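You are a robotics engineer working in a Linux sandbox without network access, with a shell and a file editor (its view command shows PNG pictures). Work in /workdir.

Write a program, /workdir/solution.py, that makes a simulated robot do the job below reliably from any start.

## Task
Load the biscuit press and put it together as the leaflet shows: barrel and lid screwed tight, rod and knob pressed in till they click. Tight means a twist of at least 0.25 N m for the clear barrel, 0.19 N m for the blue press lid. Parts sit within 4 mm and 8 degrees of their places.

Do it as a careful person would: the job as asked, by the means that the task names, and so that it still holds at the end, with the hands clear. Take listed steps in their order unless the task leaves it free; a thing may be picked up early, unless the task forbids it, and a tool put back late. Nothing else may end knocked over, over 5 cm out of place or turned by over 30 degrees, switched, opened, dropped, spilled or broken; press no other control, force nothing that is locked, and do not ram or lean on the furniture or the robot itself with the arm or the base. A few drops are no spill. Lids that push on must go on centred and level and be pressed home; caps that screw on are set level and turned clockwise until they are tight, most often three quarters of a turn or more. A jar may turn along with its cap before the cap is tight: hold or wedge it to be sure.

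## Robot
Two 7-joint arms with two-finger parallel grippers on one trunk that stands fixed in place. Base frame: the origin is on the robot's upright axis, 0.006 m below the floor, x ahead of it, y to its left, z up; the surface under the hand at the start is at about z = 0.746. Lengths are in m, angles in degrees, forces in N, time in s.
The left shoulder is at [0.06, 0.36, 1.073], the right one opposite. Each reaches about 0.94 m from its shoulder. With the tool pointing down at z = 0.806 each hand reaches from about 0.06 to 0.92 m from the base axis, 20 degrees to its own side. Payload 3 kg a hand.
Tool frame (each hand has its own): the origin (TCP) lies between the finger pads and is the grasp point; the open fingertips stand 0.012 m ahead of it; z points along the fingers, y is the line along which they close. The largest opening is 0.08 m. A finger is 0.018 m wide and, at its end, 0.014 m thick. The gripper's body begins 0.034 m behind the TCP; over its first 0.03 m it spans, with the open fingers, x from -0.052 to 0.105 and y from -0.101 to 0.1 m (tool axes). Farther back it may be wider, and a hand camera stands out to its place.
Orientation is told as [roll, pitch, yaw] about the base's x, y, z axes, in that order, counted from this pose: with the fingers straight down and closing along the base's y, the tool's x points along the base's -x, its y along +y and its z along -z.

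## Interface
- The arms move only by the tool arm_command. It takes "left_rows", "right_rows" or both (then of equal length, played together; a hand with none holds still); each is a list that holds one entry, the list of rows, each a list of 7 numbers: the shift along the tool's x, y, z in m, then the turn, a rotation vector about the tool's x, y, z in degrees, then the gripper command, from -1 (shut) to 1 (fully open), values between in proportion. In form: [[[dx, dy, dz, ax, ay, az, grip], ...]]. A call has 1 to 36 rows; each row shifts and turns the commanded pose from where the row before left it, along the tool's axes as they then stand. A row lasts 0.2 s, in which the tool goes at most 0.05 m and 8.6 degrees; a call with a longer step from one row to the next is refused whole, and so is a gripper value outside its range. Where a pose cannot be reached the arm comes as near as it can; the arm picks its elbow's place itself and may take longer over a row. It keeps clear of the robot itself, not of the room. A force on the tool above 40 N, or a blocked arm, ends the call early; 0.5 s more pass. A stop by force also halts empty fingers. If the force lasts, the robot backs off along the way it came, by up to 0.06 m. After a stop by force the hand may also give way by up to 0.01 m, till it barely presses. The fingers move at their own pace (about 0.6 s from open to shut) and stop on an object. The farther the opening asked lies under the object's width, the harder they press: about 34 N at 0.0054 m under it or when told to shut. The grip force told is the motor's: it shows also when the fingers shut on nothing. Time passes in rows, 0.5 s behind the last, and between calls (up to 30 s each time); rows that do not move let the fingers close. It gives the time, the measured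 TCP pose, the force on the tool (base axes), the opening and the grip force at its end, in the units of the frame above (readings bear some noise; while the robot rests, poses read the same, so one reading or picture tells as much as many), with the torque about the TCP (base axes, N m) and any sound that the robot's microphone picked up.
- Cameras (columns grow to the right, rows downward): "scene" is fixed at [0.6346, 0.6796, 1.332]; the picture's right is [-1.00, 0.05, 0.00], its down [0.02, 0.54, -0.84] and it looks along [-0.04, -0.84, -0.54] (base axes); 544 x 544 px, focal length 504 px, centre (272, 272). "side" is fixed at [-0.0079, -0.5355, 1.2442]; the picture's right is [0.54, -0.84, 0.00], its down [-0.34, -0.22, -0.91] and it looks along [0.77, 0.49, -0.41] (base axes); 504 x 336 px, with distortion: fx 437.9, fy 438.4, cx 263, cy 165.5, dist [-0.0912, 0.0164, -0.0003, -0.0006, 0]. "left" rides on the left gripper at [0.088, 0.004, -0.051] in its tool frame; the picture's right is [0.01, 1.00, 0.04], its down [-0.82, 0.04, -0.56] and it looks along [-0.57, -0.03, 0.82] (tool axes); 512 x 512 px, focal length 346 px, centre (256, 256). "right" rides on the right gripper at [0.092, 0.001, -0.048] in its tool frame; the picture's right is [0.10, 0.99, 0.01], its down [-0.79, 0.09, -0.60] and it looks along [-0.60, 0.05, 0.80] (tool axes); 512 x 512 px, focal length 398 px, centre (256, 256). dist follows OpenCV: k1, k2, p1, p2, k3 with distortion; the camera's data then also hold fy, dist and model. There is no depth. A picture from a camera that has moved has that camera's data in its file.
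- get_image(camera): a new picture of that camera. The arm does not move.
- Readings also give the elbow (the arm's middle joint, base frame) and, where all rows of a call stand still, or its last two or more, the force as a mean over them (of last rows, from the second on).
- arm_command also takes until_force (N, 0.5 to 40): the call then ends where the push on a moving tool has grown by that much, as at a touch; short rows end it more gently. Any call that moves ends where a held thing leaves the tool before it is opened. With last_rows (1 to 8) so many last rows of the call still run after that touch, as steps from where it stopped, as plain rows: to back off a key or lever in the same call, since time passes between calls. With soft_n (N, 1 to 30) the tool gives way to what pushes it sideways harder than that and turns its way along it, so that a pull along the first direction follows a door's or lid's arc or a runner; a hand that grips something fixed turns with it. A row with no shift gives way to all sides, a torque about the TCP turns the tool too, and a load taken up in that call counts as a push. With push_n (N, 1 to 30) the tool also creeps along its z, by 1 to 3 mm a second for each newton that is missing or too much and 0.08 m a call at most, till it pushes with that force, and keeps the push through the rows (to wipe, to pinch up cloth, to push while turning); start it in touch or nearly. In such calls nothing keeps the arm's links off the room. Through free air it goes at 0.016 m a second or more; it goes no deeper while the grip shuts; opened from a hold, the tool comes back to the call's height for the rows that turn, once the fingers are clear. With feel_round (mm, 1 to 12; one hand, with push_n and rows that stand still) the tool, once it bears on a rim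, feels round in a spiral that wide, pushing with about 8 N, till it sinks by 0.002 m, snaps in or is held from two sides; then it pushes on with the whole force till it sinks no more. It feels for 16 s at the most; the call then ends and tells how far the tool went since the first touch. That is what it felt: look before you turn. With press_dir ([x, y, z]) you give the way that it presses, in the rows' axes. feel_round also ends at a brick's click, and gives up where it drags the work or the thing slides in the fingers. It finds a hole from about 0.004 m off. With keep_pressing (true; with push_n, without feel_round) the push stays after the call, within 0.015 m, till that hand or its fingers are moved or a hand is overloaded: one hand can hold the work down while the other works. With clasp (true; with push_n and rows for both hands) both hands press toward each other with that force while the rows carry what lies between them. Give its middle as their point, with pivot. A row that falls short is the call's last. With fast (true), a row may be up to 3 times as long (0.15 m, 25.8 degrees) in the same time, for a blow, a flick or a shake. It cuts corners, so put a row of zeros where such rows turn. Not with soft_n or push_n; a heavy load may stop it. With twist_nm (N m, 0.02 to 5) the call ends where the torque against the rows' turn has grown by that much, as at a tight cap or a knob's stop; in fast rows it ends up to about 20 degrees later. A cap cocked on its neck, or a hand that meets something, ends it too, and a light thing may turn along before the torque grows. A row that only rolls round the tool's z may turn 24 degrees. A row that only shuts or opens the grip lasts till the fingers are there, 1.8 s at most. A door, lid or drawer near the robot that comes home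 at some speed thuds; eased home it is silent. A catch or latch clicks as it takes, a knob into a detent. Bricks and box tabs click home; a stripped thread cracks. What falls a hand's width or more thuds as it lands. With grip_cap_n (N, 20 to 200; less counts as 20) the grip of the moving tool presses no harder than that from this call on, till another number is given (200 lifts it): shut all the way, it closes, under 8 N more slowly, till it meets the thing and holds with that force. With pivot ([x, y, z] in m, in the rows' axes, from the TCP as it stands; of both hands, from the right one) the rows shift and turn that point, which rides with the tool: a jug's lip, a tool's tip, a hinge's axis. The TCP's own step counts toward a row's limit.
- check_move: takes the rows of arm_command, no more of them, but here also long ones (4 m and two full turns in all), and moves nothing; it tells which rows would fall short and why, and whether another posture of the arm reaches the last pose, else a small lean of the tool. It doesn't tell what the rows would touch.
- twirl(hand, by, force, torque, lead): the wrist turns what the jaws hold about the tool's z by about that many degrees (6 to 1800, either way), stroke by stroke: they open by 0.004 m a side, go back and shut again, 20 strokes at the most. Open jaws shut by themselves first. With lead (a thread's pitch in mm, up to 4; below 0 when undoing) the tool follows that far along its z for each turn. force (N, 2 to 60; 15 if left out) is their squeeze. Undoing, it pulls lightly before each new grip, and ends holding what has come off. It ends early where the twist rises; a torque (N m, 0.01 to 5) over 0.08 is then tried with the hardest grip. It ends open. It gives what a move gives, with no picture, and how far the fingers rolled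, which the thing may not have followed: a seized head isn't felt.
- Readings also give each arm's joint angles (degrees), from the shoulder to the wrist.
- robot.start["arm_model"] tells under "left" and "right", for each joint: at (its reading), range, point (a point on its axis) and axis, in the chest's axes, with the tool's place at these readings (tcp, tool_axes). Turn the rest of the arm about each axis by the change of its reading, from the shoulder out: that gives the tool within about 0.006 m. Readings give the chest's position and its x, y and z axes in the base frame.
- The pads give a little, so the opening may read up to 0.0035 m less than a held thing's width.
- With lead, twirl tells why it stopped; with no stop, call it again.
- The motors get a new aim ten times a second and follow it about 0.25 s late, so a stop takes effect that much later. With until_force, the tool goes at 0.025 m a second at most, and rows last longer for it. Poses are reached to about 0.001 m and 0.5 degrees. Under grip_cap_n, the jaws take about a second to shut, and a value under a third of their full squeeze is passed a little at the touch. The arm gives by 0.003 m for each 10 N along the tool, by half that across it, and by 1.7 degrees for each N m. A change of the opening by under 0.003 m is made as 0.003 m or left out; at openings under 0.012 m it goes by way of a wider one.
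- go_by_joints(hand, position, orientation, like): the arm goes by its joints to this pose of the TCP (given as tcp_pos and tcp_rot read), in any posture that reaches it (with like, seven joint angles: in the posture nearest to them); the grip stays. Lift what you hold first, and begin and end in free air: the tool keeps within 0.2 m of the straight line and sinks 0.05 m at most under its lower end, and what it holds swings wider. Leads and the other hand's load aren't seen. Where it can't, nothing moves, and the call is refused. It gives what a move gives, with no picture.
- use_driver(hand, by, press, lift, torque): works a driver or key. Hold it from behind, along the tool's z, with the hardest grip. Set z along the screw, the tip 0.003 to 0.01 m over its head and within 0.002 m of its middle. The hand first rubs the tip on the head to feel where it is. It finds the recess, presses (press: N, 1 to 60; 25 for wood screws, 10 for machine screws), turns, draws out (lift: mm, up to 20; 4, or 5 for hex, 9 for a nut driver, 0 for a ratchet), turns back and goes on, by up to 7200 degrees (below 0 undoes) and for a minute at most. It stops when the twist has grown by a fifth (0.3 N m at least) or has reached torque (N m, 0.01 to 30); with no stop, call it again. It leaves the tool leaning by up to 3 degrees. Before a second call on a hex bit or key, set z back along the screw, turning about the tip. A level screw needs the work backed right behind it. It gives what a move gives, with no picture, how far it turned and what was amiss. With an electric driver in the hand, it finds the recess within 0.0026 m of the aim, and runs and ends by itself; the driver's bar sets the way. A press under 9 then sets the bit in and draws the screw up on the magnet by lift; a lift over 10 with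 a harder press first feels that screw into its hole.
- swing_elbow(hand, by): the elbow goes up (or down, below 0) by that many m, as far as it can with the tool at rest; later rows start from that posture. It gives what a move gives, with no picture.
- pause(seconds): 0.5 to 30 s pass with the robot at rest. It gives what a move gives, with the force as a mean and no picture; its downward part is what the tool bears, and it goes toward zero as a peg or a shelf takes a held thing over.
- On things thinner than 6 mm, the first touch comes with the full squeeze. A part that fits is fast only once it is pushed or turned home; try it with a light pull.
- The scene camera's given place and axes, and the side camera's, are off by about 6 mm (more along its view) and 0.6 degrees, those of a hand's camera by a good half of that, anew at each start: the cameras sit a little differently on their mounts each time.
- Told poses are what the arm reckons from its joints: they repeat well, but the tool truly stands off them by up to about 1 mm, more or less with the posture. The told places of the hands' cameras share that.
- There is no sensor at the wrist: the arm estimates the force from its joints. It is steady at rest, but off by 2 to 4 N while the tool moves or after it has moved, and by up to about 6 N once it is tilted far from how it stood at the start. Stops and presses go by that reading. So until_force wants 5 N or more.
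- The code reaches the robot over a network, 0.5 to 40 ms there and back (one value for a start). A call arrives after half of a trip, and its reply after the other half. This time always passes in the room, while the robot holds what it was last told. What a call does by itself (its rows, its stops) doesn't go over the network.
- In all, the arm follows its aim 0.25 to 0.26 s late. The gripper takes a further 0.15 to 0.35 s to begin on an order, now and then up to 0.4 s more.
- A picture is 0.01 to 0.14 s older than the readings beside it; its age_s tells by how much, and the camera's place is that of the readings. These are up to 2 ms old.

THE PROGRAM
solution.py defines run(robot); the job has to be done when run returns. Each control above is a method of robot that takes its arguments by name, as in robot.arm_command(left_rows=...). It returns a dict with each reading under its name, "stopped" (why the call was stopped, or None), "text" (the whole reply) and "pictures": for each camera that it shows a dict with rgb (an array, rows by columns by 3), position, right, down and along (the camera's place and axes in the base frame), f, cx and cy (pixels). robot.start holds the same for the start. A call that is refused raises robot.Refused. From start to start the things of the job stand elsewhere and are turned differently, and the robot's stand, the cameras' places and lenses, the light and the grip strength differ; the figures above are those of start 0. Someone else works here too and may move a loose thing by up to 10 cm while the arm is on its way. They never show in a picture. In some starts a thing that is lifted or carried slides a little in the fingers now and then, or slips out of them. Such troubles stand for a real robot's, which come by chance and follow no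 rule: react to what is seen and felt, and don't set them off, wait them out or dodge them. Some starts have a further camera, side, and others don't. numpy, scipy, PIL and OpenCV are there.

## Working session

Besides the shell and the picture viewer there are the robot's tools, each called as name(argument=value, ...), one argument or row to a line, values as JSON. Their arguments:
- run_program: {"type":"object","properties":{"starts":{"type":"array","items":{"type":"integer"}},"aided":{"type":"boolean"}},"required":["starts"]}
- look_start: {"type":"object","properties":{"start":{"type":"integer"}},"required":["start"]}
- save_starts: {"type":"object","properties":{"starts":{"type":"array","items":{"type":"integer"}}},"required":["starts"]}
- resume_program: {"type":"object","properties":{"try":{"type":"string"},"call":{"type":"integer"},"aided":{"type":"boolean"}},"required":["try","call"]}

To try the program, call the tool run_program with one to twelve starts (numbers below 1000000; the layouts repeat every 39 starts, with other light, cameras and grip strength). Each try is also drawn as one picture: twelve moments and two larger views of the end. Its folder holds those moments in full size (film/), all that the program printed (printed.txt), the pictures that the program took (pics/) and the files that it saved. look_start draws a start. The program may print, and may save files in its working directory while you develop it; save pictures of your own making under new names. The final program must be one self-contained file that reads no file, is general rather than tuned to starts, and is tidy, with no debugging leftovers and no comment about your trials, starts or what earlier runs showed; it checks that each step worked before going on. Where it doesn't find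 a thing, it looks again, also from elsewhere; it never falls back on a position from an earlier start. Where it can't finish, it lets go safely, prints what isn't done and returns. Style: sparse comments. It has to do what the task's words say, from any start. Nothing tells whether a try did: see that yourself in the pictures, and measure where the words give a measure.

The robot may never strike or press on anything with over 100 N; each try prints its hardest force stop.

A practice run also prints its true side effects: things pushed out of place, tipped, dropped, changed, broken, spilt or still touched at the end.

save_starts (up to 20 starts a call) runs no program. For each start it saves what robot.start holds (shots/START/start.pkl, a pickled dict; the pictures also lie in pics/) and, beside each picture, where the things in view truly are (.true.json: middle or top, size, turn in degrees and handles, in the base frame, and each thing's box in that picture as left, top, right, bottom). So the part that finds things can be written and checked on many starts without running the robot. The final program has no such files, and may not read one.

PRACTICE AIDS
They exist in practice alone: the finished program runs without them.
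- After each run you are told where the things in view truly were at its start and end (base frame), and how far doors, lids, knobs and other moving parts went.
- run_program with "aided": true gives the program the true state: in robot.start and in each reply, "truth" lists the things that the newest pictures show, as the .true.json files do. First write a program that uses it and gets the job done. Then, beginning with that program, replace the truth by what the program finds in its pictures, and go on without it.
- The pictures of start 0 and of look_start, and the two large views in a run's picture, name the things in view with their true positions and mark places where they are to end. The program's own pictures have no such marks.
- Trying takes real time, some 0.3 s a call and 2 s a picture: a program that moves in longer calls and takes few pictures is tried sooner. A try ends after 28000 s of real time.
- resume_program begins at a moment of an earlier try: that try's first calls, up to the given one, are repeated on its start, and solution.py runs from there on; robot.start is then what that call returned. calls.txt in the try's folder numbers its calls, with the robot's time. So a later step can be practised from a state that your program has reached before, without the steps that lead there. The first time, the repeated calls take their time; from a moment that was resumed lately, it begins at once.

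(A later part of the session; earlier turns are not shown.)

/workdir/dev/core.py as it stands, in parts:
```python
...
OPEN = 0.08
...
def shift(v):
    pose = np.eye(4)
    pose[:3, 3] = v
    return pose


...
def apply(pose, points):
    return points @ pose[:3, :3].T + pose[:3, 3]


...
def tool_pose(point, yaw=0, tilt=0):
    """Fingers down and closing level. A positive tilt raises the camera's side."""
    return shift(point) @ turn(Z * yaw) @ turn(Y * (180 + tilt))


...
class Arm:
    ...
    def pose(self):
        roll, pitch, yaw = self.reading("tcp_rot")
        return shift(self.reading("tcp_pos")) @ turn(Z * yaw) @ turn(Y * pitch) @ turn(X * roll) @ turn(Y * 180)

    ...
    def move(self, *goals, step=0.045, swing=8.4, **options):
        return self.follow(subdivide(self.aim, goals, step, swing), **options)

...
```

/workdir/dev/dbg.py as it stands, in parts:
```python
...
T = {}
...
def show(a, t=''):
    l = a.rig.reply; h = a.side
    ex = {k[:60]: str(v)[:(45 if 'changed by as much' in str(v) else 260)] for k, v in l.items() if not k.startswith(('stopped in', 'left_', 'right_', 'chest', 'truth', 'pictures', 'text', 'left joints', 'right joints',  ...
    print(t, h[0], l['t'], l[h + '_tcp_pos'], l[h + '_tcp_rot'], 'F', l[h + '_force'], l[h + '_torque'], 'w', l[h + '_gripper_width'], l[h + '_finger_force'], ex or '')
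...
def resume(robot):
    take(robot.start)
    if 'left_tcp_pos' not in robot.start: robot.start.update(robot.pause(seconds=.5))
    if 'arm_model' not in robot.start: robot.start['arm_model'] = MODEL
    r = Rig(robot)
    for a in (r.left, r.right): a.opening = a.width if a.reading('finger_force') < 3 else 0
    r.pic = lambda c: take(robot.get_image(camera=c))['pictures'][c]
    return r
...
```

View /tmp/m.png

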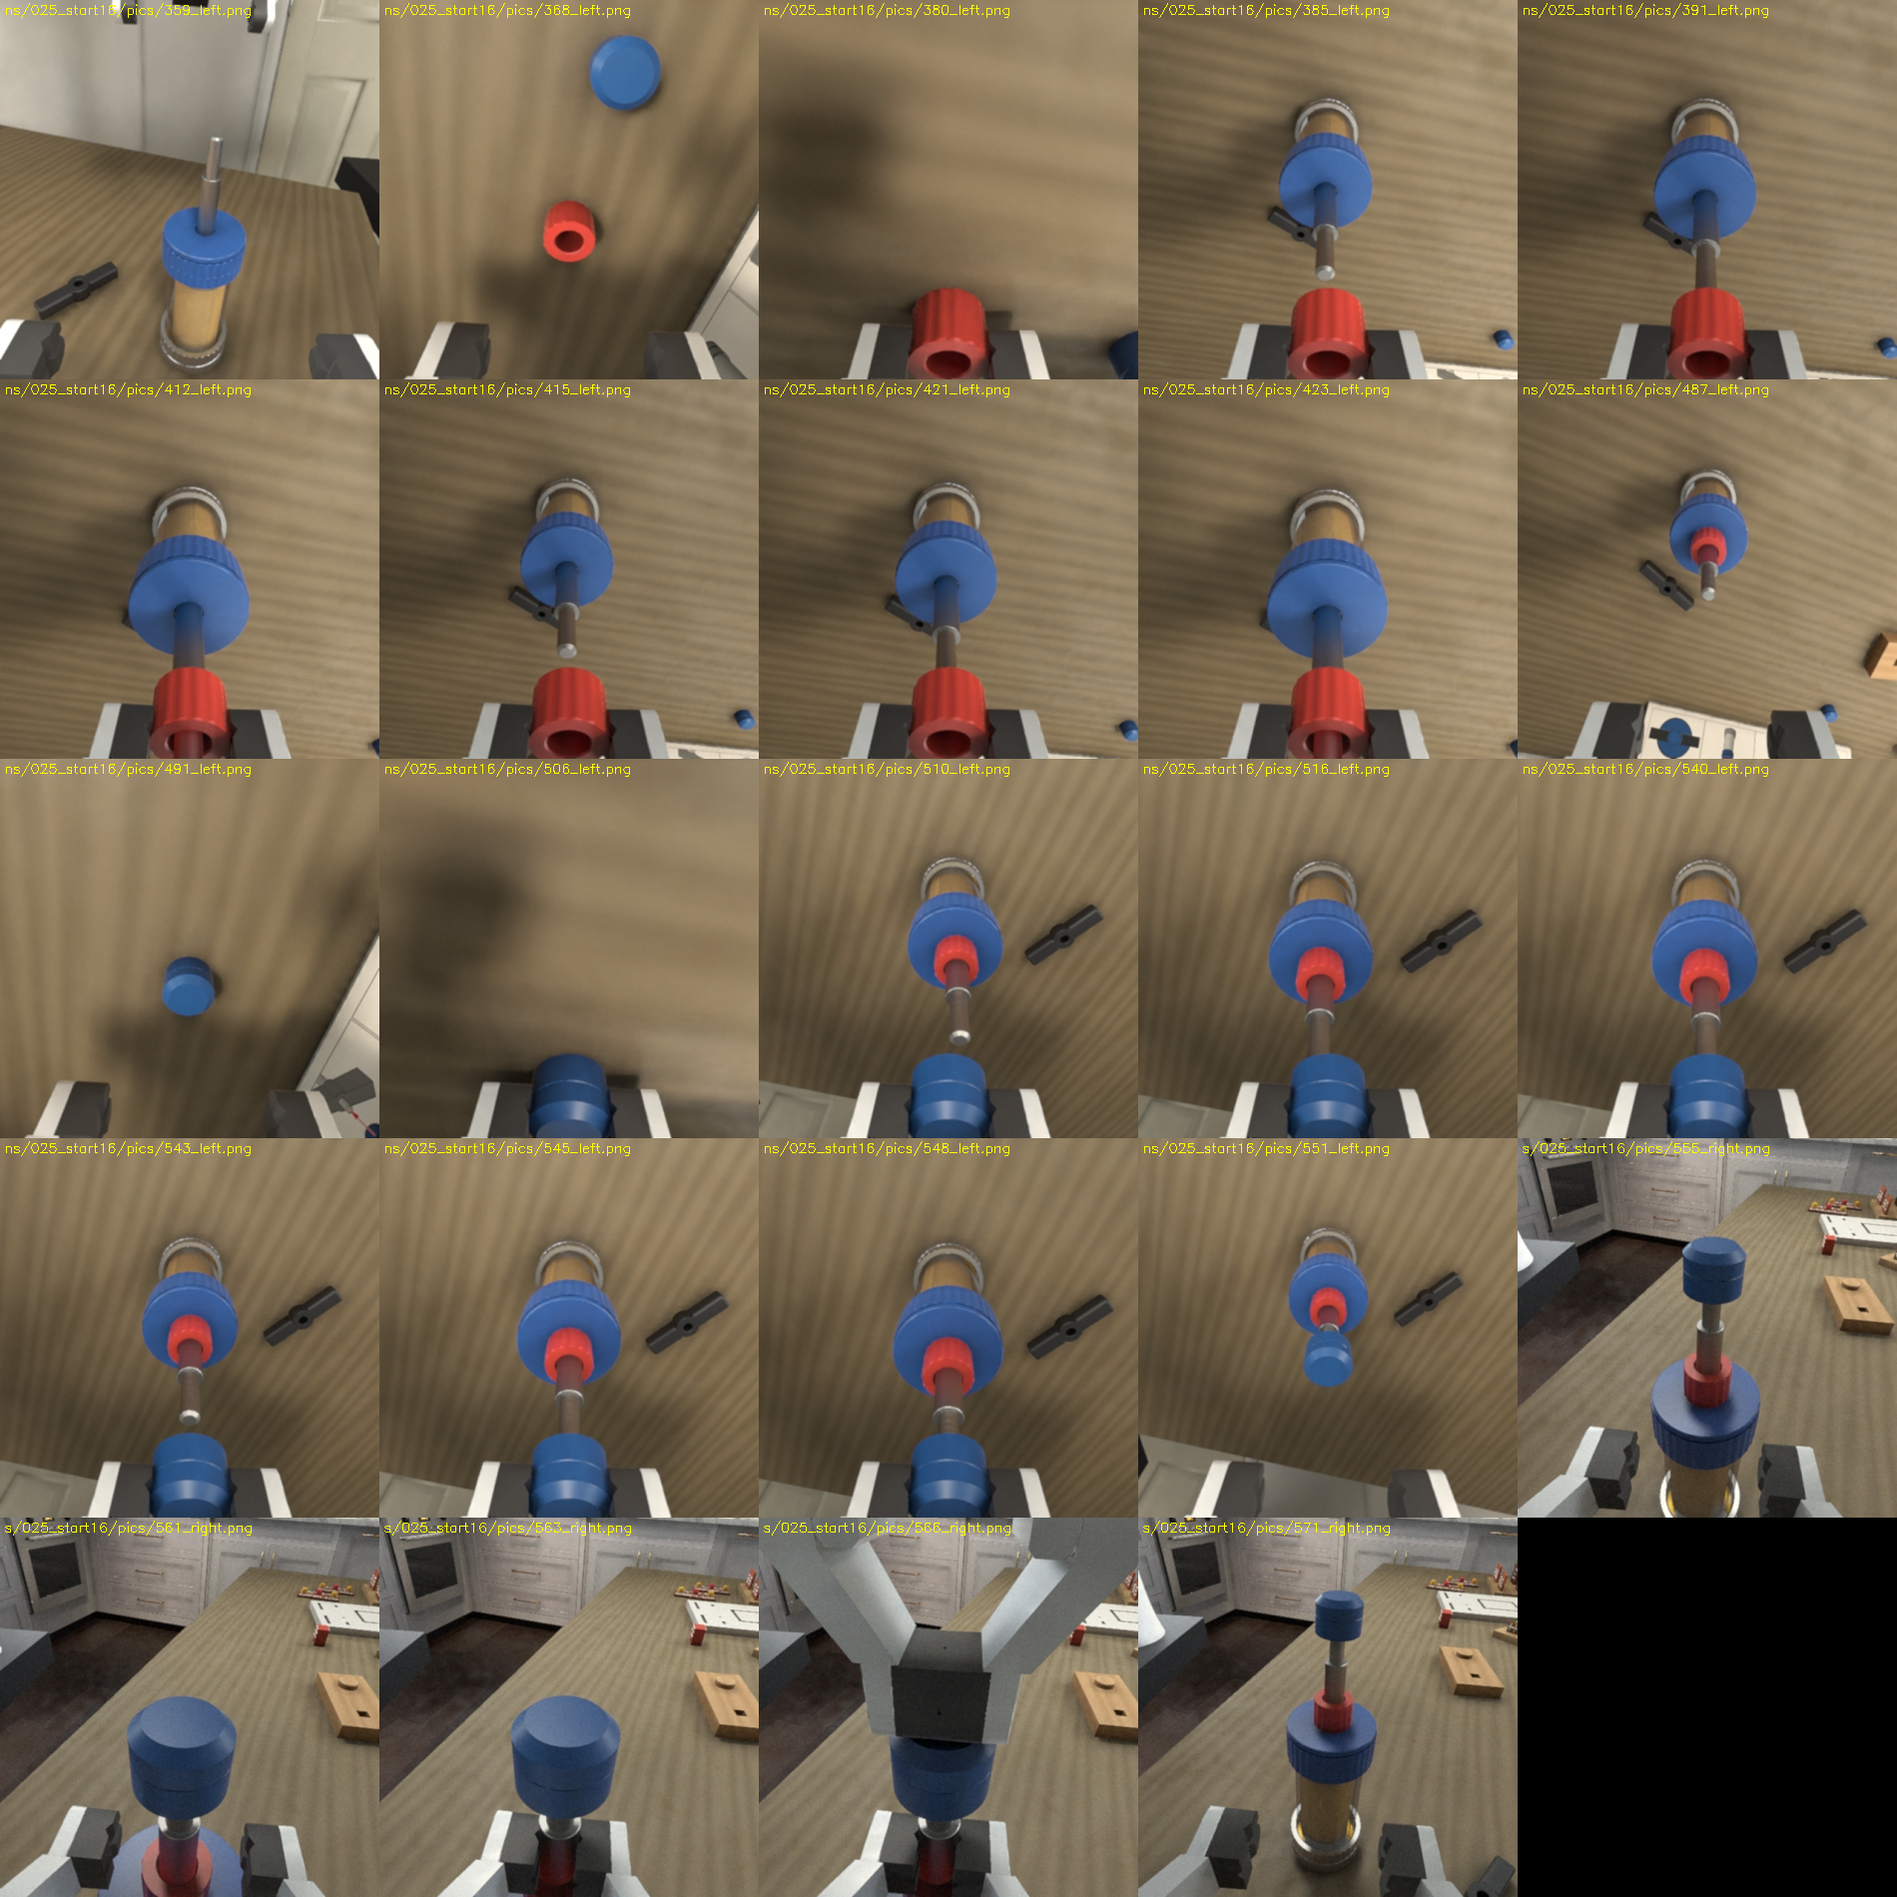

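```bash
cd /workdir
cat dev/core.py dev/dbg.py > solution.py; cat >> solution.py <<'EOF'
def run(robot):
    r=resume(robot); L,R=r.left,r.right; out=[]
    def view(a,x,y,lean):
        p=robot.start['pictures'][a.side]; o,al=a.cam
        g=tool_pose([0,0,0],0,np.degrees(np.arctan2(-al[0],al[2]))-lean); return shift([x,y*a.sign,1.17]-g[:3,:3]@o)@g
    for a in (L,R):
        p=robot.start['pictures'][a.side]; a.cam=apply(np.linalg.inv(a.pose),p['position']),a.pose[:3,:3].T@p['along']; a.opening=OPEN
    R.move(view(R,.4,.38,15))
    for a,ps in((L,((.4,.13,15),(.6,.13,20),(.6,.38,20),(.4,.38,15))),(R,((.4,.38,15),(.6,.38,20),(.6,.13,20),(.4,.13,15)))):
        for p in ps:
            if not a.move(view(a,*p),view(a,*p)): show(a)
            out.append(dict(hand=a.side,tcp=a.pose,width=a.width,**r.pic(a.side)))
    r.pic('scene')
    pickle.dump((out,T),open('survey.pkl','wb'))
EOF
```

```text
(no output)
```

run_program(
  starts=[117,118,119,120,121,122,123,124,125,126,127,128],
  aided=true,
)

```text
start 117: the program ran to its end; ended at 15 s after 18 calls; force stops 0; side effects: none; picture: runs/026_start117/film.png
truly, at the start (base frame, m): press foot middle [0.837, -0.073, 0.759], turned 126.0 degrees; star disc middle [0.672, 0.126, 0.78], turned -92.0 degrees; chilled dough log middle [0.625, 0.199, 0.788], turned 14.0 degrees; white piston middle [0.602, -0.104, 0.761], turned -39.0 degrees; red dosing collar middle [0.576, -0.241, 0.756], turned 161.0 degrees; black cross handle middle [0.694, -0.328, 0.755], turned 127.0 degrees; clear barrel middle [0.809, 0.103, 0.771], turned -104.0 degrees; piston rod middle [0.67, 0.048, 0.798], turned 32.0 degrees; blue press lid middle [0.715, -0.112, 0.76], turned -169.0 degrees; blue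 end knob middle [0.785, 0.021, 0.756], turned -138.0 degrees; parts holder middle [0.669, 0.089, 0.762], turned -89.0 degrees; biscuit chimney middle [0.725, 0.382, 0.765], turned -118.0 degrees; biscuit fence middle [0.84, 0.236, 0.77], turned -88.0 degrees; biscuit fence middle [0.837, 0.332, 0.77], turned -88.0 degrees; red lollipop middle [0.899, 0.219, 0.785], turned -88.0 degrees; biscuit tree middle [0.896, 0.288, 0.786], turned -88.0 degrees
truly, at the end (base frame, m): press foot middle [0.837, -0.073, 0.759], turned 126.0 degrees; star disc middle [0.672, 0.126, 0.78], turned -92.0 degrees; chilled dough log middle [0.625, 0.199, 0.788], turned 14.0 degrees; white piston middle [0.602, -0.104, 0.761], turned -39.0 degrees; red dosing collar middle [0.576, -0.241, 0.756], turned 161.0 degrees; black cross handle middle [0.694, -0.328, 0.755], turned 127.0 degrees; clear barrel middle [0.809, 0.103, 0.771], turned -104.0 degrees; piston rod middle [0.67, 0.048, 0.798], turned 32.0 degrees; blue press lid middle [0.715, -0.112, 0.76], turned -169.0 degrees; blue end knob middle [0.785, 0.021, 0.756], turned -138.0 degrees; biscuit chimney middle [0.725, 0.382, 0.765], turned -118.0 degrees

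start 118: the program ran to its end; ended at 15 s after 18 calls; force stops 0; side effects: none; picture: runs/026_start118/film.png
truly, at the start (base frame, m): press foot middle [0.855, -0.236, 0.76], turned -73.0 degrees; star disc middle [0.687, 0.157, 0.781], turned 72.0 degrees; chilled dough log middle [0.844, 0.167, 0.789], turned -127.0 degrees; white piston middle [0.82, 0.043, 0.761], turned 68.0 degrees; red dosing collar middle [0.718, -0.143, 0.756], turned -142.0 degrees; black cross handle middle [0.836, -0.069, 0.755], turned -65.0 degrees; clear barrel middle [0.583, -0.084, 0.772], turned 178.0 degrees; piston rod middle [0.641, 0.096, 0.799], turned 121.0 degrees; blue press lid middle [0.631, -0.238, 0.76], turned 27.0 degrees; blue end knob middle [0.739, -0.39, 0.757], turned -56.0 degrees; parts holder middle [0.668, 0.129, 0.763], turned -130.0 degrees; red lollipop middle [0.811, 0.261, 0.784], turned -132.0 degrees; biscuit fence middle [0.782, 0.312, 0.77], turned -132.0 degrees; biscuit chimney middle [0.695, 0.373, 0.766], turned -96.0 degrees; biscuit tree middle [0.856, 0.31, 0.785], turned -132.0 degrees; biscuit rack middle [0.834, 0.327, 0.755], turned -132.0 degrees
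truly, at the end (base frame, m): press foot middle [0.855, -0.236, 0.76], turned -73.0 degrees; star disc middle [0.687, 0.157, 0.781], turned 72.0 degrees; chilled dough log middle [0.844, 0.167, 0.789], turned -127.0 degrees; white piston middle [0.82, 0.043, 0.761], turned 68.0 degrees; red dosing collar middle [0.718, -0.143, 0.756], turned -142.0 degrees; black cross handle middle [0.836, -0.069, 0.755], turned -65.0 degrees; clear barrel middle [0.583, -0.084, 0.772], turned 178.0 degrees; piston rod middle [0.641, 0.096, 0.799], turned 121.0 degrees; blue press lid middle [0.631, -0.238, 0.76], turned 27.0 degrees; blue end knob middle [0.739, -0.39, 0.757], turned -56.0 degrees; biscuit chimney middle [0.695, 0.373, 0.766], turned -96.0 degrees

start 119: the program ran to its end; ended at 16 s after 18 calls; force stops 0; side effects: none; picture: runs/026_start119/film.png
truly, at the start (base frame, m): press foot middle [0.746, -0.151, 0.75], turned -111.0 degrees; star disc middle [0.6, 0.161, 0.77], turned -140.0 degrees; chilled dough log middle [0.607, -0.114, 0.777], turned -112.0 degrees; white piston middle [0.509, -0.228, 0.752], turned -111.0 degrees; red dosing collar middle [0.832, -0.24, 0.747], turned -167.0 degrees; black cross handle middle [0.868, -0.137, 0.746], turned 78.0 degrees; clear barrel middle [0.657, 0.021, 0.761], turned -112.0 degrees; piston rod middle [0.57, 0.098, 0.786], turned -56.0 degrees; blue press lid middle [0.528, -0.008, 0.751], turned -149.0 degrees; blue end knob middle [0.56, -0.067, 0.748], turned 18.0 degrees; parts holder middle [0.588, 0.132, 0.753], turned -117.0 degrees; red lollipop middle [0.804, 0.243, 0.777], turned -123.0 degrees; biscuit fence middle [0.766, 0.291, 0.763], turned -123.0 degrees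; biscuit chimney middle [0.666, 0.409, 0.756], turned -99.0 degrees; biscuit tree middle [0.842, 0.302, 0.778], turned -123.0 degrees; biscuit rack middle [0.817, 0.316, 0.747], turned -123.0 degrees
truly, at the end (base frame, m): press foot middle [0.746, -0.151, 0.75], turned -111.0 degrees; star disc middle [0.6, 0.161, 0.77], turned -140.0 degrees; chilled dough log middle [0.607, -0.114, 0.777], turned -112.0 degrees; white piston middle [0.509, -0.228, 0.752], turned -111.0 degrees; red dosing collar middle [0.832, -0.24, 0.747], turned -167.0 degrees; black cross handle middle [0.868, -0.137, 0.746], turned 78.0 degrees; clear barrel middle [0.657, 0.021, 0.761], turned -112.0 degrees; piston rod middle [0.57, 0.098, 0.786], turned -56.0 degrees; blue press lid middle [0.528, -0.008, 0.751], turned -149.0 degrees; blue end knob middle [0.56, -0.067, 0.748], turned 18.0 degrees; biscuit chimney middle [0.666, 0.409, 0.756], turned -99.0 degrees; parts holder middle [0.588, 0.132, 0.753], turned -117.0 degrees

start 120: the program ran to its end; ended at 16 s after 18 calls; force stops 0; side effects: none; picture: runs/026_start120/film.png
truly, at the start (base frame, m): press foot middle [0.622, -0.217, 0.745], turned 121.0 degrees; star disc middle [0.575, 0.117, 0.765], turned -75.0 degrees; chilled dough log middle [0.73, 0.012, 0.773], turned 56.0 degrees; white piston middle [0.614, -0.074, 0.746], turned 52.0 degrees; red dosing collar middle [0.835, -0.232, 0.741], turned 62.0 degrees; black cross handle middle [0.835, 0.128, 0.74], turned 117.0 degrees; clear barrel middle [0.72, 0.244, 0.756], turned 30.0 degrees; piston rod middle [0.565, 0.05, 0.783], turned -146.0 degrees; blue press lid middle [0.816, 0.008, 0.745], turned 155.0 degrees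; blue end knob middle [0.807, -0.333, 0.742], turned -18.0 degrees; parts holder middle [0.571, 0.09, 0.748], turned -99.0 degrees; biscuit chimney middle [0.774, 0.456, 0.75], turned -56.0 degrees; biscuit fence middle [0.887, 0.316, 0.755], turned -77.0 degrees; biscuit fence middle [0.867, 0.407, 0.755], turned -77.0 degrees; red lollipop middle [0.946, 0.31, 0.769], turned -77.0 degrees; biscuit rack middle [0.904, 0.367, 0.74], turned -77.0 degrees
truly, at the end (base frame, m): press foot middle [0.622, -0.217, 0.745], turned 121.0 degrees; star disc middle [0.575, 0.117, 0.765], turned -75.0 degrees; chilled dough log middle [0.73, 0.012, 0.773], turned 56.0 degrees; white piston middle [0.614, -0.074, 0.746], turned 52.0 degrees; red dosing collar middle [0.835, -0.232, 0.741], turned 62.0 degrees; black cross handle middle [0.835, 0.128, 0.74], turned 117.0 degrees; clear barrel middle [0.72, 0.244, 0.756], turned 30.0 degrees; piston rod middle [0.565, 0.05, 0.783], turned -146.0 degrees; blue press lid middle [0.816, 0.008, 0.745], turned 155.0 degrees; blue end knob middle [0.807, -0.333, 0.742], turned -18.0 degrees; parts holder middle [0.571, 0.09, 0.748], turned -99.0 degrees

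start 121: the program ran to its end; ended at 16 s after 18 calls; force stops 0; side effects: none; picture: runs/026_start121/film.png
truly, at the start (base frame, m): press foot middle [0.624, -0.004, 0.744], turned -52.0 degrees; star disc middle [0.648, 0.161, 0.765], turned 80.0 degrees; chilled dough log middle [0.723, -0.02, 0.772], turned -152.0 degrees; white piston middle [0.805, -0.073, 0.746], turned -26.0 degrees; red dosing collar middle [0.652, -0.173, 0.74], turned 143.0 degrees; black cross handle middle [0.791, -0.197, 0.739], turned 103.0 degrees; clear barrel middle [0.769, 0.066, 0.756], turned -115.0 degrees; piston rod middle [0.645, 0.091, 0.783], turned -122.0 degrees; blue press lid middle [0.497, -0.12, 0.745], turned -4.0 degrees; blue end knob middle [0.819, 0.012, 0.741], turned -142.0 degrees; parts holder middle [0.647, 0.132, 0.747], turned -93.0 degrees
truly, at the end (base frame, m): press foot middle [0.624, -0.004, 0.744], turned -52.0 degrees; star disc middle [0.648, 0.161, 0.765], turned 80.0 degrees; chilled dough log middle [0.723, -0.02, 0.772], turned -152.0 degrees; white piston middle [0.805, -0.073, 0.746], turned -26.0 degrees; red dosing collar middle [0.652, -0.173, 0.74], turned 143.0 degrees; black cross handle middle [0.791, -0.197, 0.739], turned 103.0 degrees; clear barrel middle [0.769, 0.066, 0.756], turned -115.0 degrees; piston rod middle [0.645, 0.091, 0.783], turned -122.0 degrees; blue press lid middle [0.497, -0.12, 0.745], turned -4.0 degrees; blue end knob middle [0.819, 0.012, 0.741], turned -142.0 degrees; biscuit chimney middle [0.739, 0.466, 0.749], turned -116.0 degrees

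start 122: the program ran to its end; ended at 16 s after 18 calls; force stops 0; side effects: none; picture: runs/026_start122/film.png
truly, at the start (base frame, m): press foot middle [0.695, 0.199, 0.752], turned -175.0 degrees; star disc middle [0.725, 0.111, 0.771], turned -99.0 degrees; chilled dough log middle [0.561, 0.213, 0.778], turned 69.0 degrees; white piston middle [0.642, 0.016, 0.754], turned -113.0 degrees; red dosing collar middle [0.628, -0.073, 0.749], turned 178.0 degrees; black cross handle middle [0.787, -0.052, 0.748], turned -58.0 degrees; clear barrel middle [0.689, -0.111, 0.763], turned 104.0 degrees; piston rod middle [0.741, 0.046, 0.787], turned 173.0 degrees; blue press lid middle [0.669, -0.379, 0.753], turned 85.0 degrees; blue end knob middle [0.637, -0.029, 0.75], turned -76.0 degrees; biscuit chimney middle [0.673, 0.367, 0.758], turned -97.0 degrees; biscuit fence middle [0.744, 0.3, 0.764], turned -90.0 degrees; red lollipop middle [0.801, 0.281, 0.779], turned -90.0 degrees; biscuit fence middle [0.744, 0.396, 0.764], turned -90.0 degrees; biscuit tree middle [0.801, 0.35, 0.78], turned -90.0 degrees; biscuit rack middle [0.772, 0.348, 0.749], turned -90.0 degrees
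truly, at the end (base frame, m): press foot middle [0.695, 0.199, 0.752], turned -175.0 degrees; star disc middle [0.725, 0.111, 0.771], turned -99.0 degrees; chilled dough log middle [0.561, 0.213, 0.778], turned 69.0 degrees; white piston middle [0.642, 0.016, 0.754], turned -113.0 degrees; red dosing collar middle [0.628, -0.073, 0.749], turned 178.0 degrees; black cross handle middle [0.787, -0.052, 0.748], turned -58.0 degrees; clear barrel middle [0.689, -0.111, 0.763], turned 104.0 degrees; piston rod middle [0.741, 0.046, 0.787], turned 173.0 degrees; blue press lid middle [0.669, -0.379, 0.753], turned 85.0 degrees; blue end knob middle [0.637, -0.029, 0.75], turned -76.0 degrees; biscuit chimney middle [0.673, 0.367, 0.758], turned -97.0 degrees; biscuit fence middle [0.744, 0.396, 0.764], turned -90.0 degrees; biscuit fence middle [0.744, 0.3, 0.764], turned -90.0 degrees

start 123: the program ran to its end; ended at 15 s after 18 calls; force stops 0; side effects: none; picture: runs/026_start123/film.png
truly, at the start (base frame, m): press foot middle [0.796, 0.026, 0.762], turned -107.0 degrees; star disc middle [0.626, 0.359, 0.782], turned -102.0 degrees; chilled dough log middle [0.507, 0.277, 0.79], turned 96.0 degrees; white piston middle [0.612, 0.011, 0.764], turned 90.0 degrees; red dosing collar middle [0.756, -0.072, 0.759], turned 83.0 degrees; black cross handle middle [0.468, 0.186, 0.758], turned -83.0 degrees; clear barrel middle [0.745, 0.204, 0.774], turned -113.0 degrees; piston rod middle [0.617, 0.29, 0.8], turned 47.0 degrees; blue press lid middle [0.617, 0.128, 0.763], turned 96.0 degrees; blue end knob middle [0.634, 0.216, 0.759], turned -150.0 degrees; parts holder middle [0.622, 0.33, 0.765], turned -98.0 degrees; biscuit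 fence middle [0.632, 0.487, 0.774], turned -80.0 degrees; red lollipop middle [0.693, 0.479, 0.789], turned -80.0 degrees
truly, at the end (base frame, m): press foot middle [0.796, 0.026, 0.762], turned -107.0 degrees; star disc middle [0.626, 0.359, 0.782], turned -102.0 degrees; chilled dough log middle [0.507, 0.277, 0.79], turned 96.0 degrees; white piston middle [0.612, 0.011, 0.764], turned 90.0 degrees; red dosing collar middle [0.756, -0.072, 0.759], turned 83.0 degrees; black cross handle middle [0.468, 0.186, 0.758], turned -83.0 degrees; clear barrel middle [0.745, 0.204, 0.774], turned -113.0 degrees; piston rod middle [0.617, 0.29, 0.8], turned 47.0 degrees; blue press lid middle [0.617, 0.128, 0.763], turned 96.0 degrees; blue end knob middle [0.634, 0.216, 0.759], turned -150.0 degrees; biscuit chimney middle [0.448, 0.543, 0.77], turned -103.0 degrees; parts holder middle [0.622, 0.33, 0.765], turned -98.0 degrees; biscuit fence middle [0.632, 0.487, 0.774], turned -80.0 degrees; red lollipop middle [0.693, 0.479, 0.789], turned -80.0 degrees; biscuit fence middle [0.615, 0.584, 0.774], turned -80.0 degrees; biscuit tree middle [0.681, 0.548, 0.79], turned -80.0 degrees

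start 124: the program ran to its end; ended at 15 s after 18 calls; force stops 0; side effects: none; picture: runs/026_start124/film.png
truly, at the start (base frame, m): press foot middle [0.523, -0.253, 0.744], turned 25.0 degrees; star disc middle [0.655, 0.011, 0.764], turned -131.0 degrees; chilled dough log middle [0.74, 0.126, 0.772], turned -38.0 degrees; white piston middle [0.791, -0.181, 0.745], turned -24.0 degrees; red dosing collar middle [0.626, -0.344, 0.74], turned -168.0 degrees; black cross handle middle [0.603, -0.157, 0.739], turned -135.0 degrees; clear barrel middle [0.789, -0.04, 0.756], turned 118.0 degrees; piston rod middle [0.615, -0.058, 0.782], turned 46.0 degrees; blue press lid middle [0.688, -0.24, 0.744], turned -121.0 degrees; blue end knob middle [0.604, -0.404, 0.741], turned 34.0 degrees; parts holder middle [0.637, -0.022, 0.747], turned -122.0 degrees; biscuit chimney middle [0.674, 0.306, 0.749], turned -121.0 degrees; biscuit fence middle [0.795, 0.185, 0.755], turned -69.0 degrees; biscuit fence middle [0.761, 0.275, 0.755], turned -69.0 degrees; red lollipop middle [0.857, 0.187, 0.769], turned -69.0 degrees; biscuit rack middle [0.805, 0.24, 0.739], turned -69.0 degrees
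truly, at the end (base frame, m): press foot middle [0.523, -0.253, 0.744], turned 25.0 degrees; star disc middle [0.655, 0.011, 0.764], turned -131.0 degrees; chilled dough log middle [0.74, 0.126, 0.772], turned -38.0 degrees; white piston middle [0.791, -0.181, 0.745], turned -24.0 degrees; red dosing collar middle [0.626, -0.344, 0.74], turned -168.0 degrees; black cross handle middle [0.603, -0.157, 0.739], turned -135.0 degrees; clear barrel middle [0.789, -0.04, 0.756], turned 118.0 degrees; piston rod middle [0.615, -0.058, 0.782], turned 46.0 degrees; blue press lid middle [0.688, -0.24, 0.744], turned -121.0 degrees; blue end knob middle [0.604, -0.404, 0.741], turned 34.0 degrees; parts holder middle [0.637, -0.022, 0.747], turned -122.0 degrees; biscuit chimney middle [0.674, 0.306, 0.749], turned -121.0 degrees

start 125: the program ran to its end; ended at 16 s after 18 calls; force stops 0; side effects: none; picture: runs/026_start125/film.png
truly, at the start (base frame, m): press foot middle [0.299, 0.186, 0.754], turned 166.0 degrees; star disc middle [0.516, 0.179, 0.776], turned -64.0 degrees; chilled dough log middle [0.663, 0.092, 0.784], turned 144.0 degrees; white piston middle [0.43, 0.287, 0.756], turned -119.0 degrees; red dosing collar middle [0.582, -0.053, 0.751], turned 70.0 degrees; black cross handle middle [0.626, 0.159, 0.749], turned 179.0 degrees; clear barrel middle [0.466, -0.066, 0.767], turned -105.0 degrees; piston rod middle [0.524, 0.097, 0.794], turned -85.0 degrees; blue press lid middle [0.78, -0.175, 0.755], turned -39.0 degrees; blue end knob middle [0.757, 0.098, 0.751], turned 134.0 degrees; parts holder middle [0.521, 0.14, 0.757], turned -86.0 degrees; red lollipop middle [0.702, 0.397, 0.779], turned -94.0 degrees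; biscuit fence middle [0.647, 0.42, 0.765], turned -94.0 degrees; biscuit chimney middle [0.552, 0.484, 0.76], turned -137.0 degrees; biscuit tree middle [0.707, 0.465, 0.78], turned -94.0 degrees
truly, at the end (base frame, m): press foot middle [0.299, 0.186, 0.754], turned 166.0 degrees; star disc middle [0.516, 0.179, 0.776], turned -64.0 degrees; chilled dough log middle [0.663, 0.092, 0.784], turned 144.0 degrees; white piston middle [0.43, 0.287, 0.756], turned -119.0 degrees; red dosing collar middle [0.582, -0.053, 0.751], turned 70.0 degrees; black cross handle middle [0.626, 0.159, 0.749], turned 179.0 degrees; clear barrel middle [0.466, -0.066, 0.767], turned -105.0 degrees; piston rod middle [0.524, 0.097, 0.794], turned -85.0 degrees; blue press lid middle [0.78, -0.175, 0.755], turned -39.0 degrees; blue end knob middle [0.757, 0.098, 0.751], turned 134.0 degrees; biscuit chimney middle [0.552, 0.484, 0.76], turned -137.0 degrees; biscuit fence middle [0.647, 0.42, 0.765], turned -94.0 degrees; red lollipop middle [0.702, 0.397, 0.779], turned -94.0 degrees; biscuit fence middle [0.653, 0.515, 0.765], turned -94.0 degrees; biscuit tree middle [0.707, 0.465, 0.78], turned -94.0 degrees; biscuit rack middle [0.678, 0.465, 0.749], turned -94.0 degrees

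start 126: the program ran to its end; ended at 15 s after 18 calls; force stops 0; side effects: none; picture: runs/026_start126/film.png
truly, at the start (base frame, m): press foot middle [0.694, 0.067, 0.75], turned 82.0 degrees; star disc middle [0.576, 0.15, 0.771], turned 134.0 degrees; chilled dough log middle [0.682, 0.232, 0.779], turned 58.0 degrees; white piston middle [0.785, -0.213, 0.752], turned 108.0 degrees; red dosing collar middle [0.785, -0.017, 0.747], turned -122.0 degrees; black cross handle middle [0.591, -0.11, 0.746], turned 147.0 degrees; clear barrel middle [0.683, -0.051, 0.762], turned -141.0 degrees; piston rod middle [0.596, 0.079, 0.79], turned -128.0 degrees; blue press lid middle [0.681, -0.171, 0.751], turned -85.0 degrees; blue end knob middle [0.498, 0.002, 0.747], turned -98.0 degrees; red lollipop middle [0.65, 0.329, 0.777], turned -98.0 degrees; parts holder middle [0.584, 0.119, 0.753], turned -73.0 degrees; biscuit fence middle [0.593, 0.357, 0.762], turned -98.0 degrees; biscuit tree middle [0.66, 0.401, 0.778], turned -98.0 degrees; biscuit rack middle [0.63, 0.403, 0.746], turned -98.0 degrees; biscuit fence middle [0.607, 0.456, 0.762], turned -98.0 degrees
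truly, at the end (base frame, m): press foot middle [0.694, 0.067, 0.75], turned 82.0 degrees; star disc middle [0.576, 0.15, 0.771], turned 134.0 degrees; chilled dough log middle [0.682, 0.232, 0.779], turned 58.0 degrees; white piston middle [0.785, -0.213, 0.752], turned 108.0 degrees; red dosing collar middle [0.785, -0.017, 0.747], turned -122.0 degrees; black cross handle middle [0.591, -0.11, 0.746], turned 147.0 degrees; clear barrel middle [0.683, -0.051, 0.762], turned -141.0 degrees; piston rod middle [0.596, 0.079, 0.79], turned -128.0 degrees; blue press lid middle [0.681, -0.171, 0.751], turned -85.0 degrees; blue end knob middle [0.498, 0.002, 0.747], turned -98.0 degrees; red lollipop middle [0.65, 0.329, 0.777], turned -98.0 degrees; biscuit fence middle [0.593, 0.357, 0.762], turned -98.0 degrees; biscuit chimney middle [0.518, 0.492, 0.757], turned -71.0 degrees; biscuit fence middle [0.607, 0.456, 0.762], turned -98.0 degrees; biscuit tree middle [0.66, 0.401, 0.778], turned -98.0 degrees; biscuit rack middle [0.63, 0.403, 0.746], turned -98.0 degrees

start 127: the program ran to its end; ended at 15 s after 18 calls; force stops 0; side effects: none; picture: runs/026_start127/film.png
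truly, at the start (base frame, m): press foot middle [0.575, -0.247, 0.743], turned 93.0 degrees; star disc middle [0.66, 0.018, 0.763], turned 49.0 degrees; chilled dough log middle [0.82, 0.098, 0.77], turned -118.0 degrees; white piston middle [0.656, -0.242, 0.744], turned -6.0 degrees; red dosing collar middle [0.727, -0.275, 0.739], turned -44.0 degrees; black cross handle middle [0.76, -0.184, 0.738], turned -58.0 degrees; clear barrel middle [0.668, 0.177, 0.754], turned -166.0 degrees; piston rod middle [0.638, -0.046, 0.78], turned -128.0 degrees; blue press lid middle [0.658, -0.165, 0.743], turned -151.0 degrees; blue end knob middle [0.816, 0.005, 0.74], turned -108.0 degrees; parts holder middle [0.651, -0.009, 0.746], turned -109.0 degrees; red lollipop middle [0.827, 0.238, 0.77], turned -105.0 degrees; biscuit fence middle [0.774, 0.272, 0.755], turned -105.0 degrees; biscuit chimney middle [0.715, 0.382, 0.75], turned -71.0 degrees; biscuit tree middle [0.845, 0.307, 0.771], turned -105.0 degrees; biscuit rack middle [0.816, 0.313, 0.739], turned -105.0 degrees
truly, at the end (base frame, m): press foot middle [0.575, -0.247, 0.743], turned 93.0 degrees; star disc middle [0.66, 0.018, 0.763], turned 49.0 degrees; chilled dough log middle [0.82, 0.098, 0.77], turned -118.0 degrees; white piston middle [0.656, -0.242, 0.744], turned -6.0 degrees; red dosing collar middle [0.727, -0.275, 0.739], turned -44.0 degrees; black cross handle middle [0.76, -0.184, 0.738], turned -58.0 degrees; clear barrel middle [0.668, 0.177, 0.754], turned -166.0 degrees; piston rod middle [0.638, -0.046, 0.78], turned -128.0 degrees; blue press lid middle [0.658, -0.165, 0.743], turned -151.0 degrees; blue end knob middle [0.816, 0.005, 0.74], turned -108.0 degrees; parts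 holder middle [0.651, -0.009, 0.746], turned -109.0 degrees; biscuit chimney middle [0.715, 0.382, 0.75], turned -71.0 degrees

start 128: the program ran to its end; ended at 16 s after 18 calls; force stops 0; side effects: none; picture: runs/026_start128/film.png
truly, at the start (base frame, m): press foot middle [0.562, 0.003, 0.747], turned -67.0 degrees; star disc middle [0.52, 0.354, 0.766], turned 96.0 degrees; chilled dough log middle [0.686, 0.212, 0.774], turned 148.0 degrees; white piston middle [0.694, -0.083, 0.748], turned -31.0 degrees; red dosing collar middle [0.622, 0.065, 0.744], turned 121.0 degrees; black cross handle middle [0.645, 0.298, 0.743], turned -147.0 degrees; clear barrel middle [0.487, 0.143, 0.758], turned -74.0 degrees; piston rod middle [0.529, 0.289, 0.783], turned -114.0 degrees; blue press lid middle [0.815, 0.025, 0.748], turned -60.0 degrees; blue end knob middle [0.618, -0.035, 0.744], turned -56.0 degrees; parts holder middle [0.522, 0.327, 0.75], turned -79.0 degrees; press leaflet middle [0.833, 0.347, 0.865], turned -85.0 degrees; red lollipop middle [0.635, 0.548, 0.774], turned -103.0 degrees; biscuit fence middle [0.582, 0.58, 0.76], turned -103.0 degrees; biscuit tree middle [0.651, 0.617, 0.775], turned -103.0 degrees; biscuit rack middle [0.622, 0.622, 0.744], turned -103.0 degrees
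truly, at the end (base frame, m): press foot middle [0.562, 0.003, 0.747], turned -67.0 degrees; star disc middle [0.52, 0.354, 0.766], turned 96.0 degrees; chilled dough log middle [0.686, 0.212, 0.774], turned 148.0 degrees; white piston middle [0.694, -0.083, 0.748], turned -31.0 degrees; red dosing collar middle [0.622, 0.065, 0.744], turned 121.0 degrees; black cross handle middle [0.645, 0.298, 0.743], turned -147.0 degrees; clear barrel middle [0.487, 0.143, 0.758], turned -74.0 degrees; piston rod middle [0.529, 0.289, 0.783], turned -114.0 degrees; blue press lid middle [0.815, 0.025, 0.748], turned -60.0 degrees; blue end knob middle [0.618, -0.035, 0.744], turned -56.0 degrees; parts holder middle [0.522, 0.327, 0.75], turned -79.0 degrees; red lollipop middle [0.635, 0.548, 0.774], turned -103.0 degrees; biscuit fence middle [0.582, 0.58, 0.76], turned -103.0 degrees; biscuit tree middle [0.651, 0.617, 0.775], turned -103.0 degrees
```

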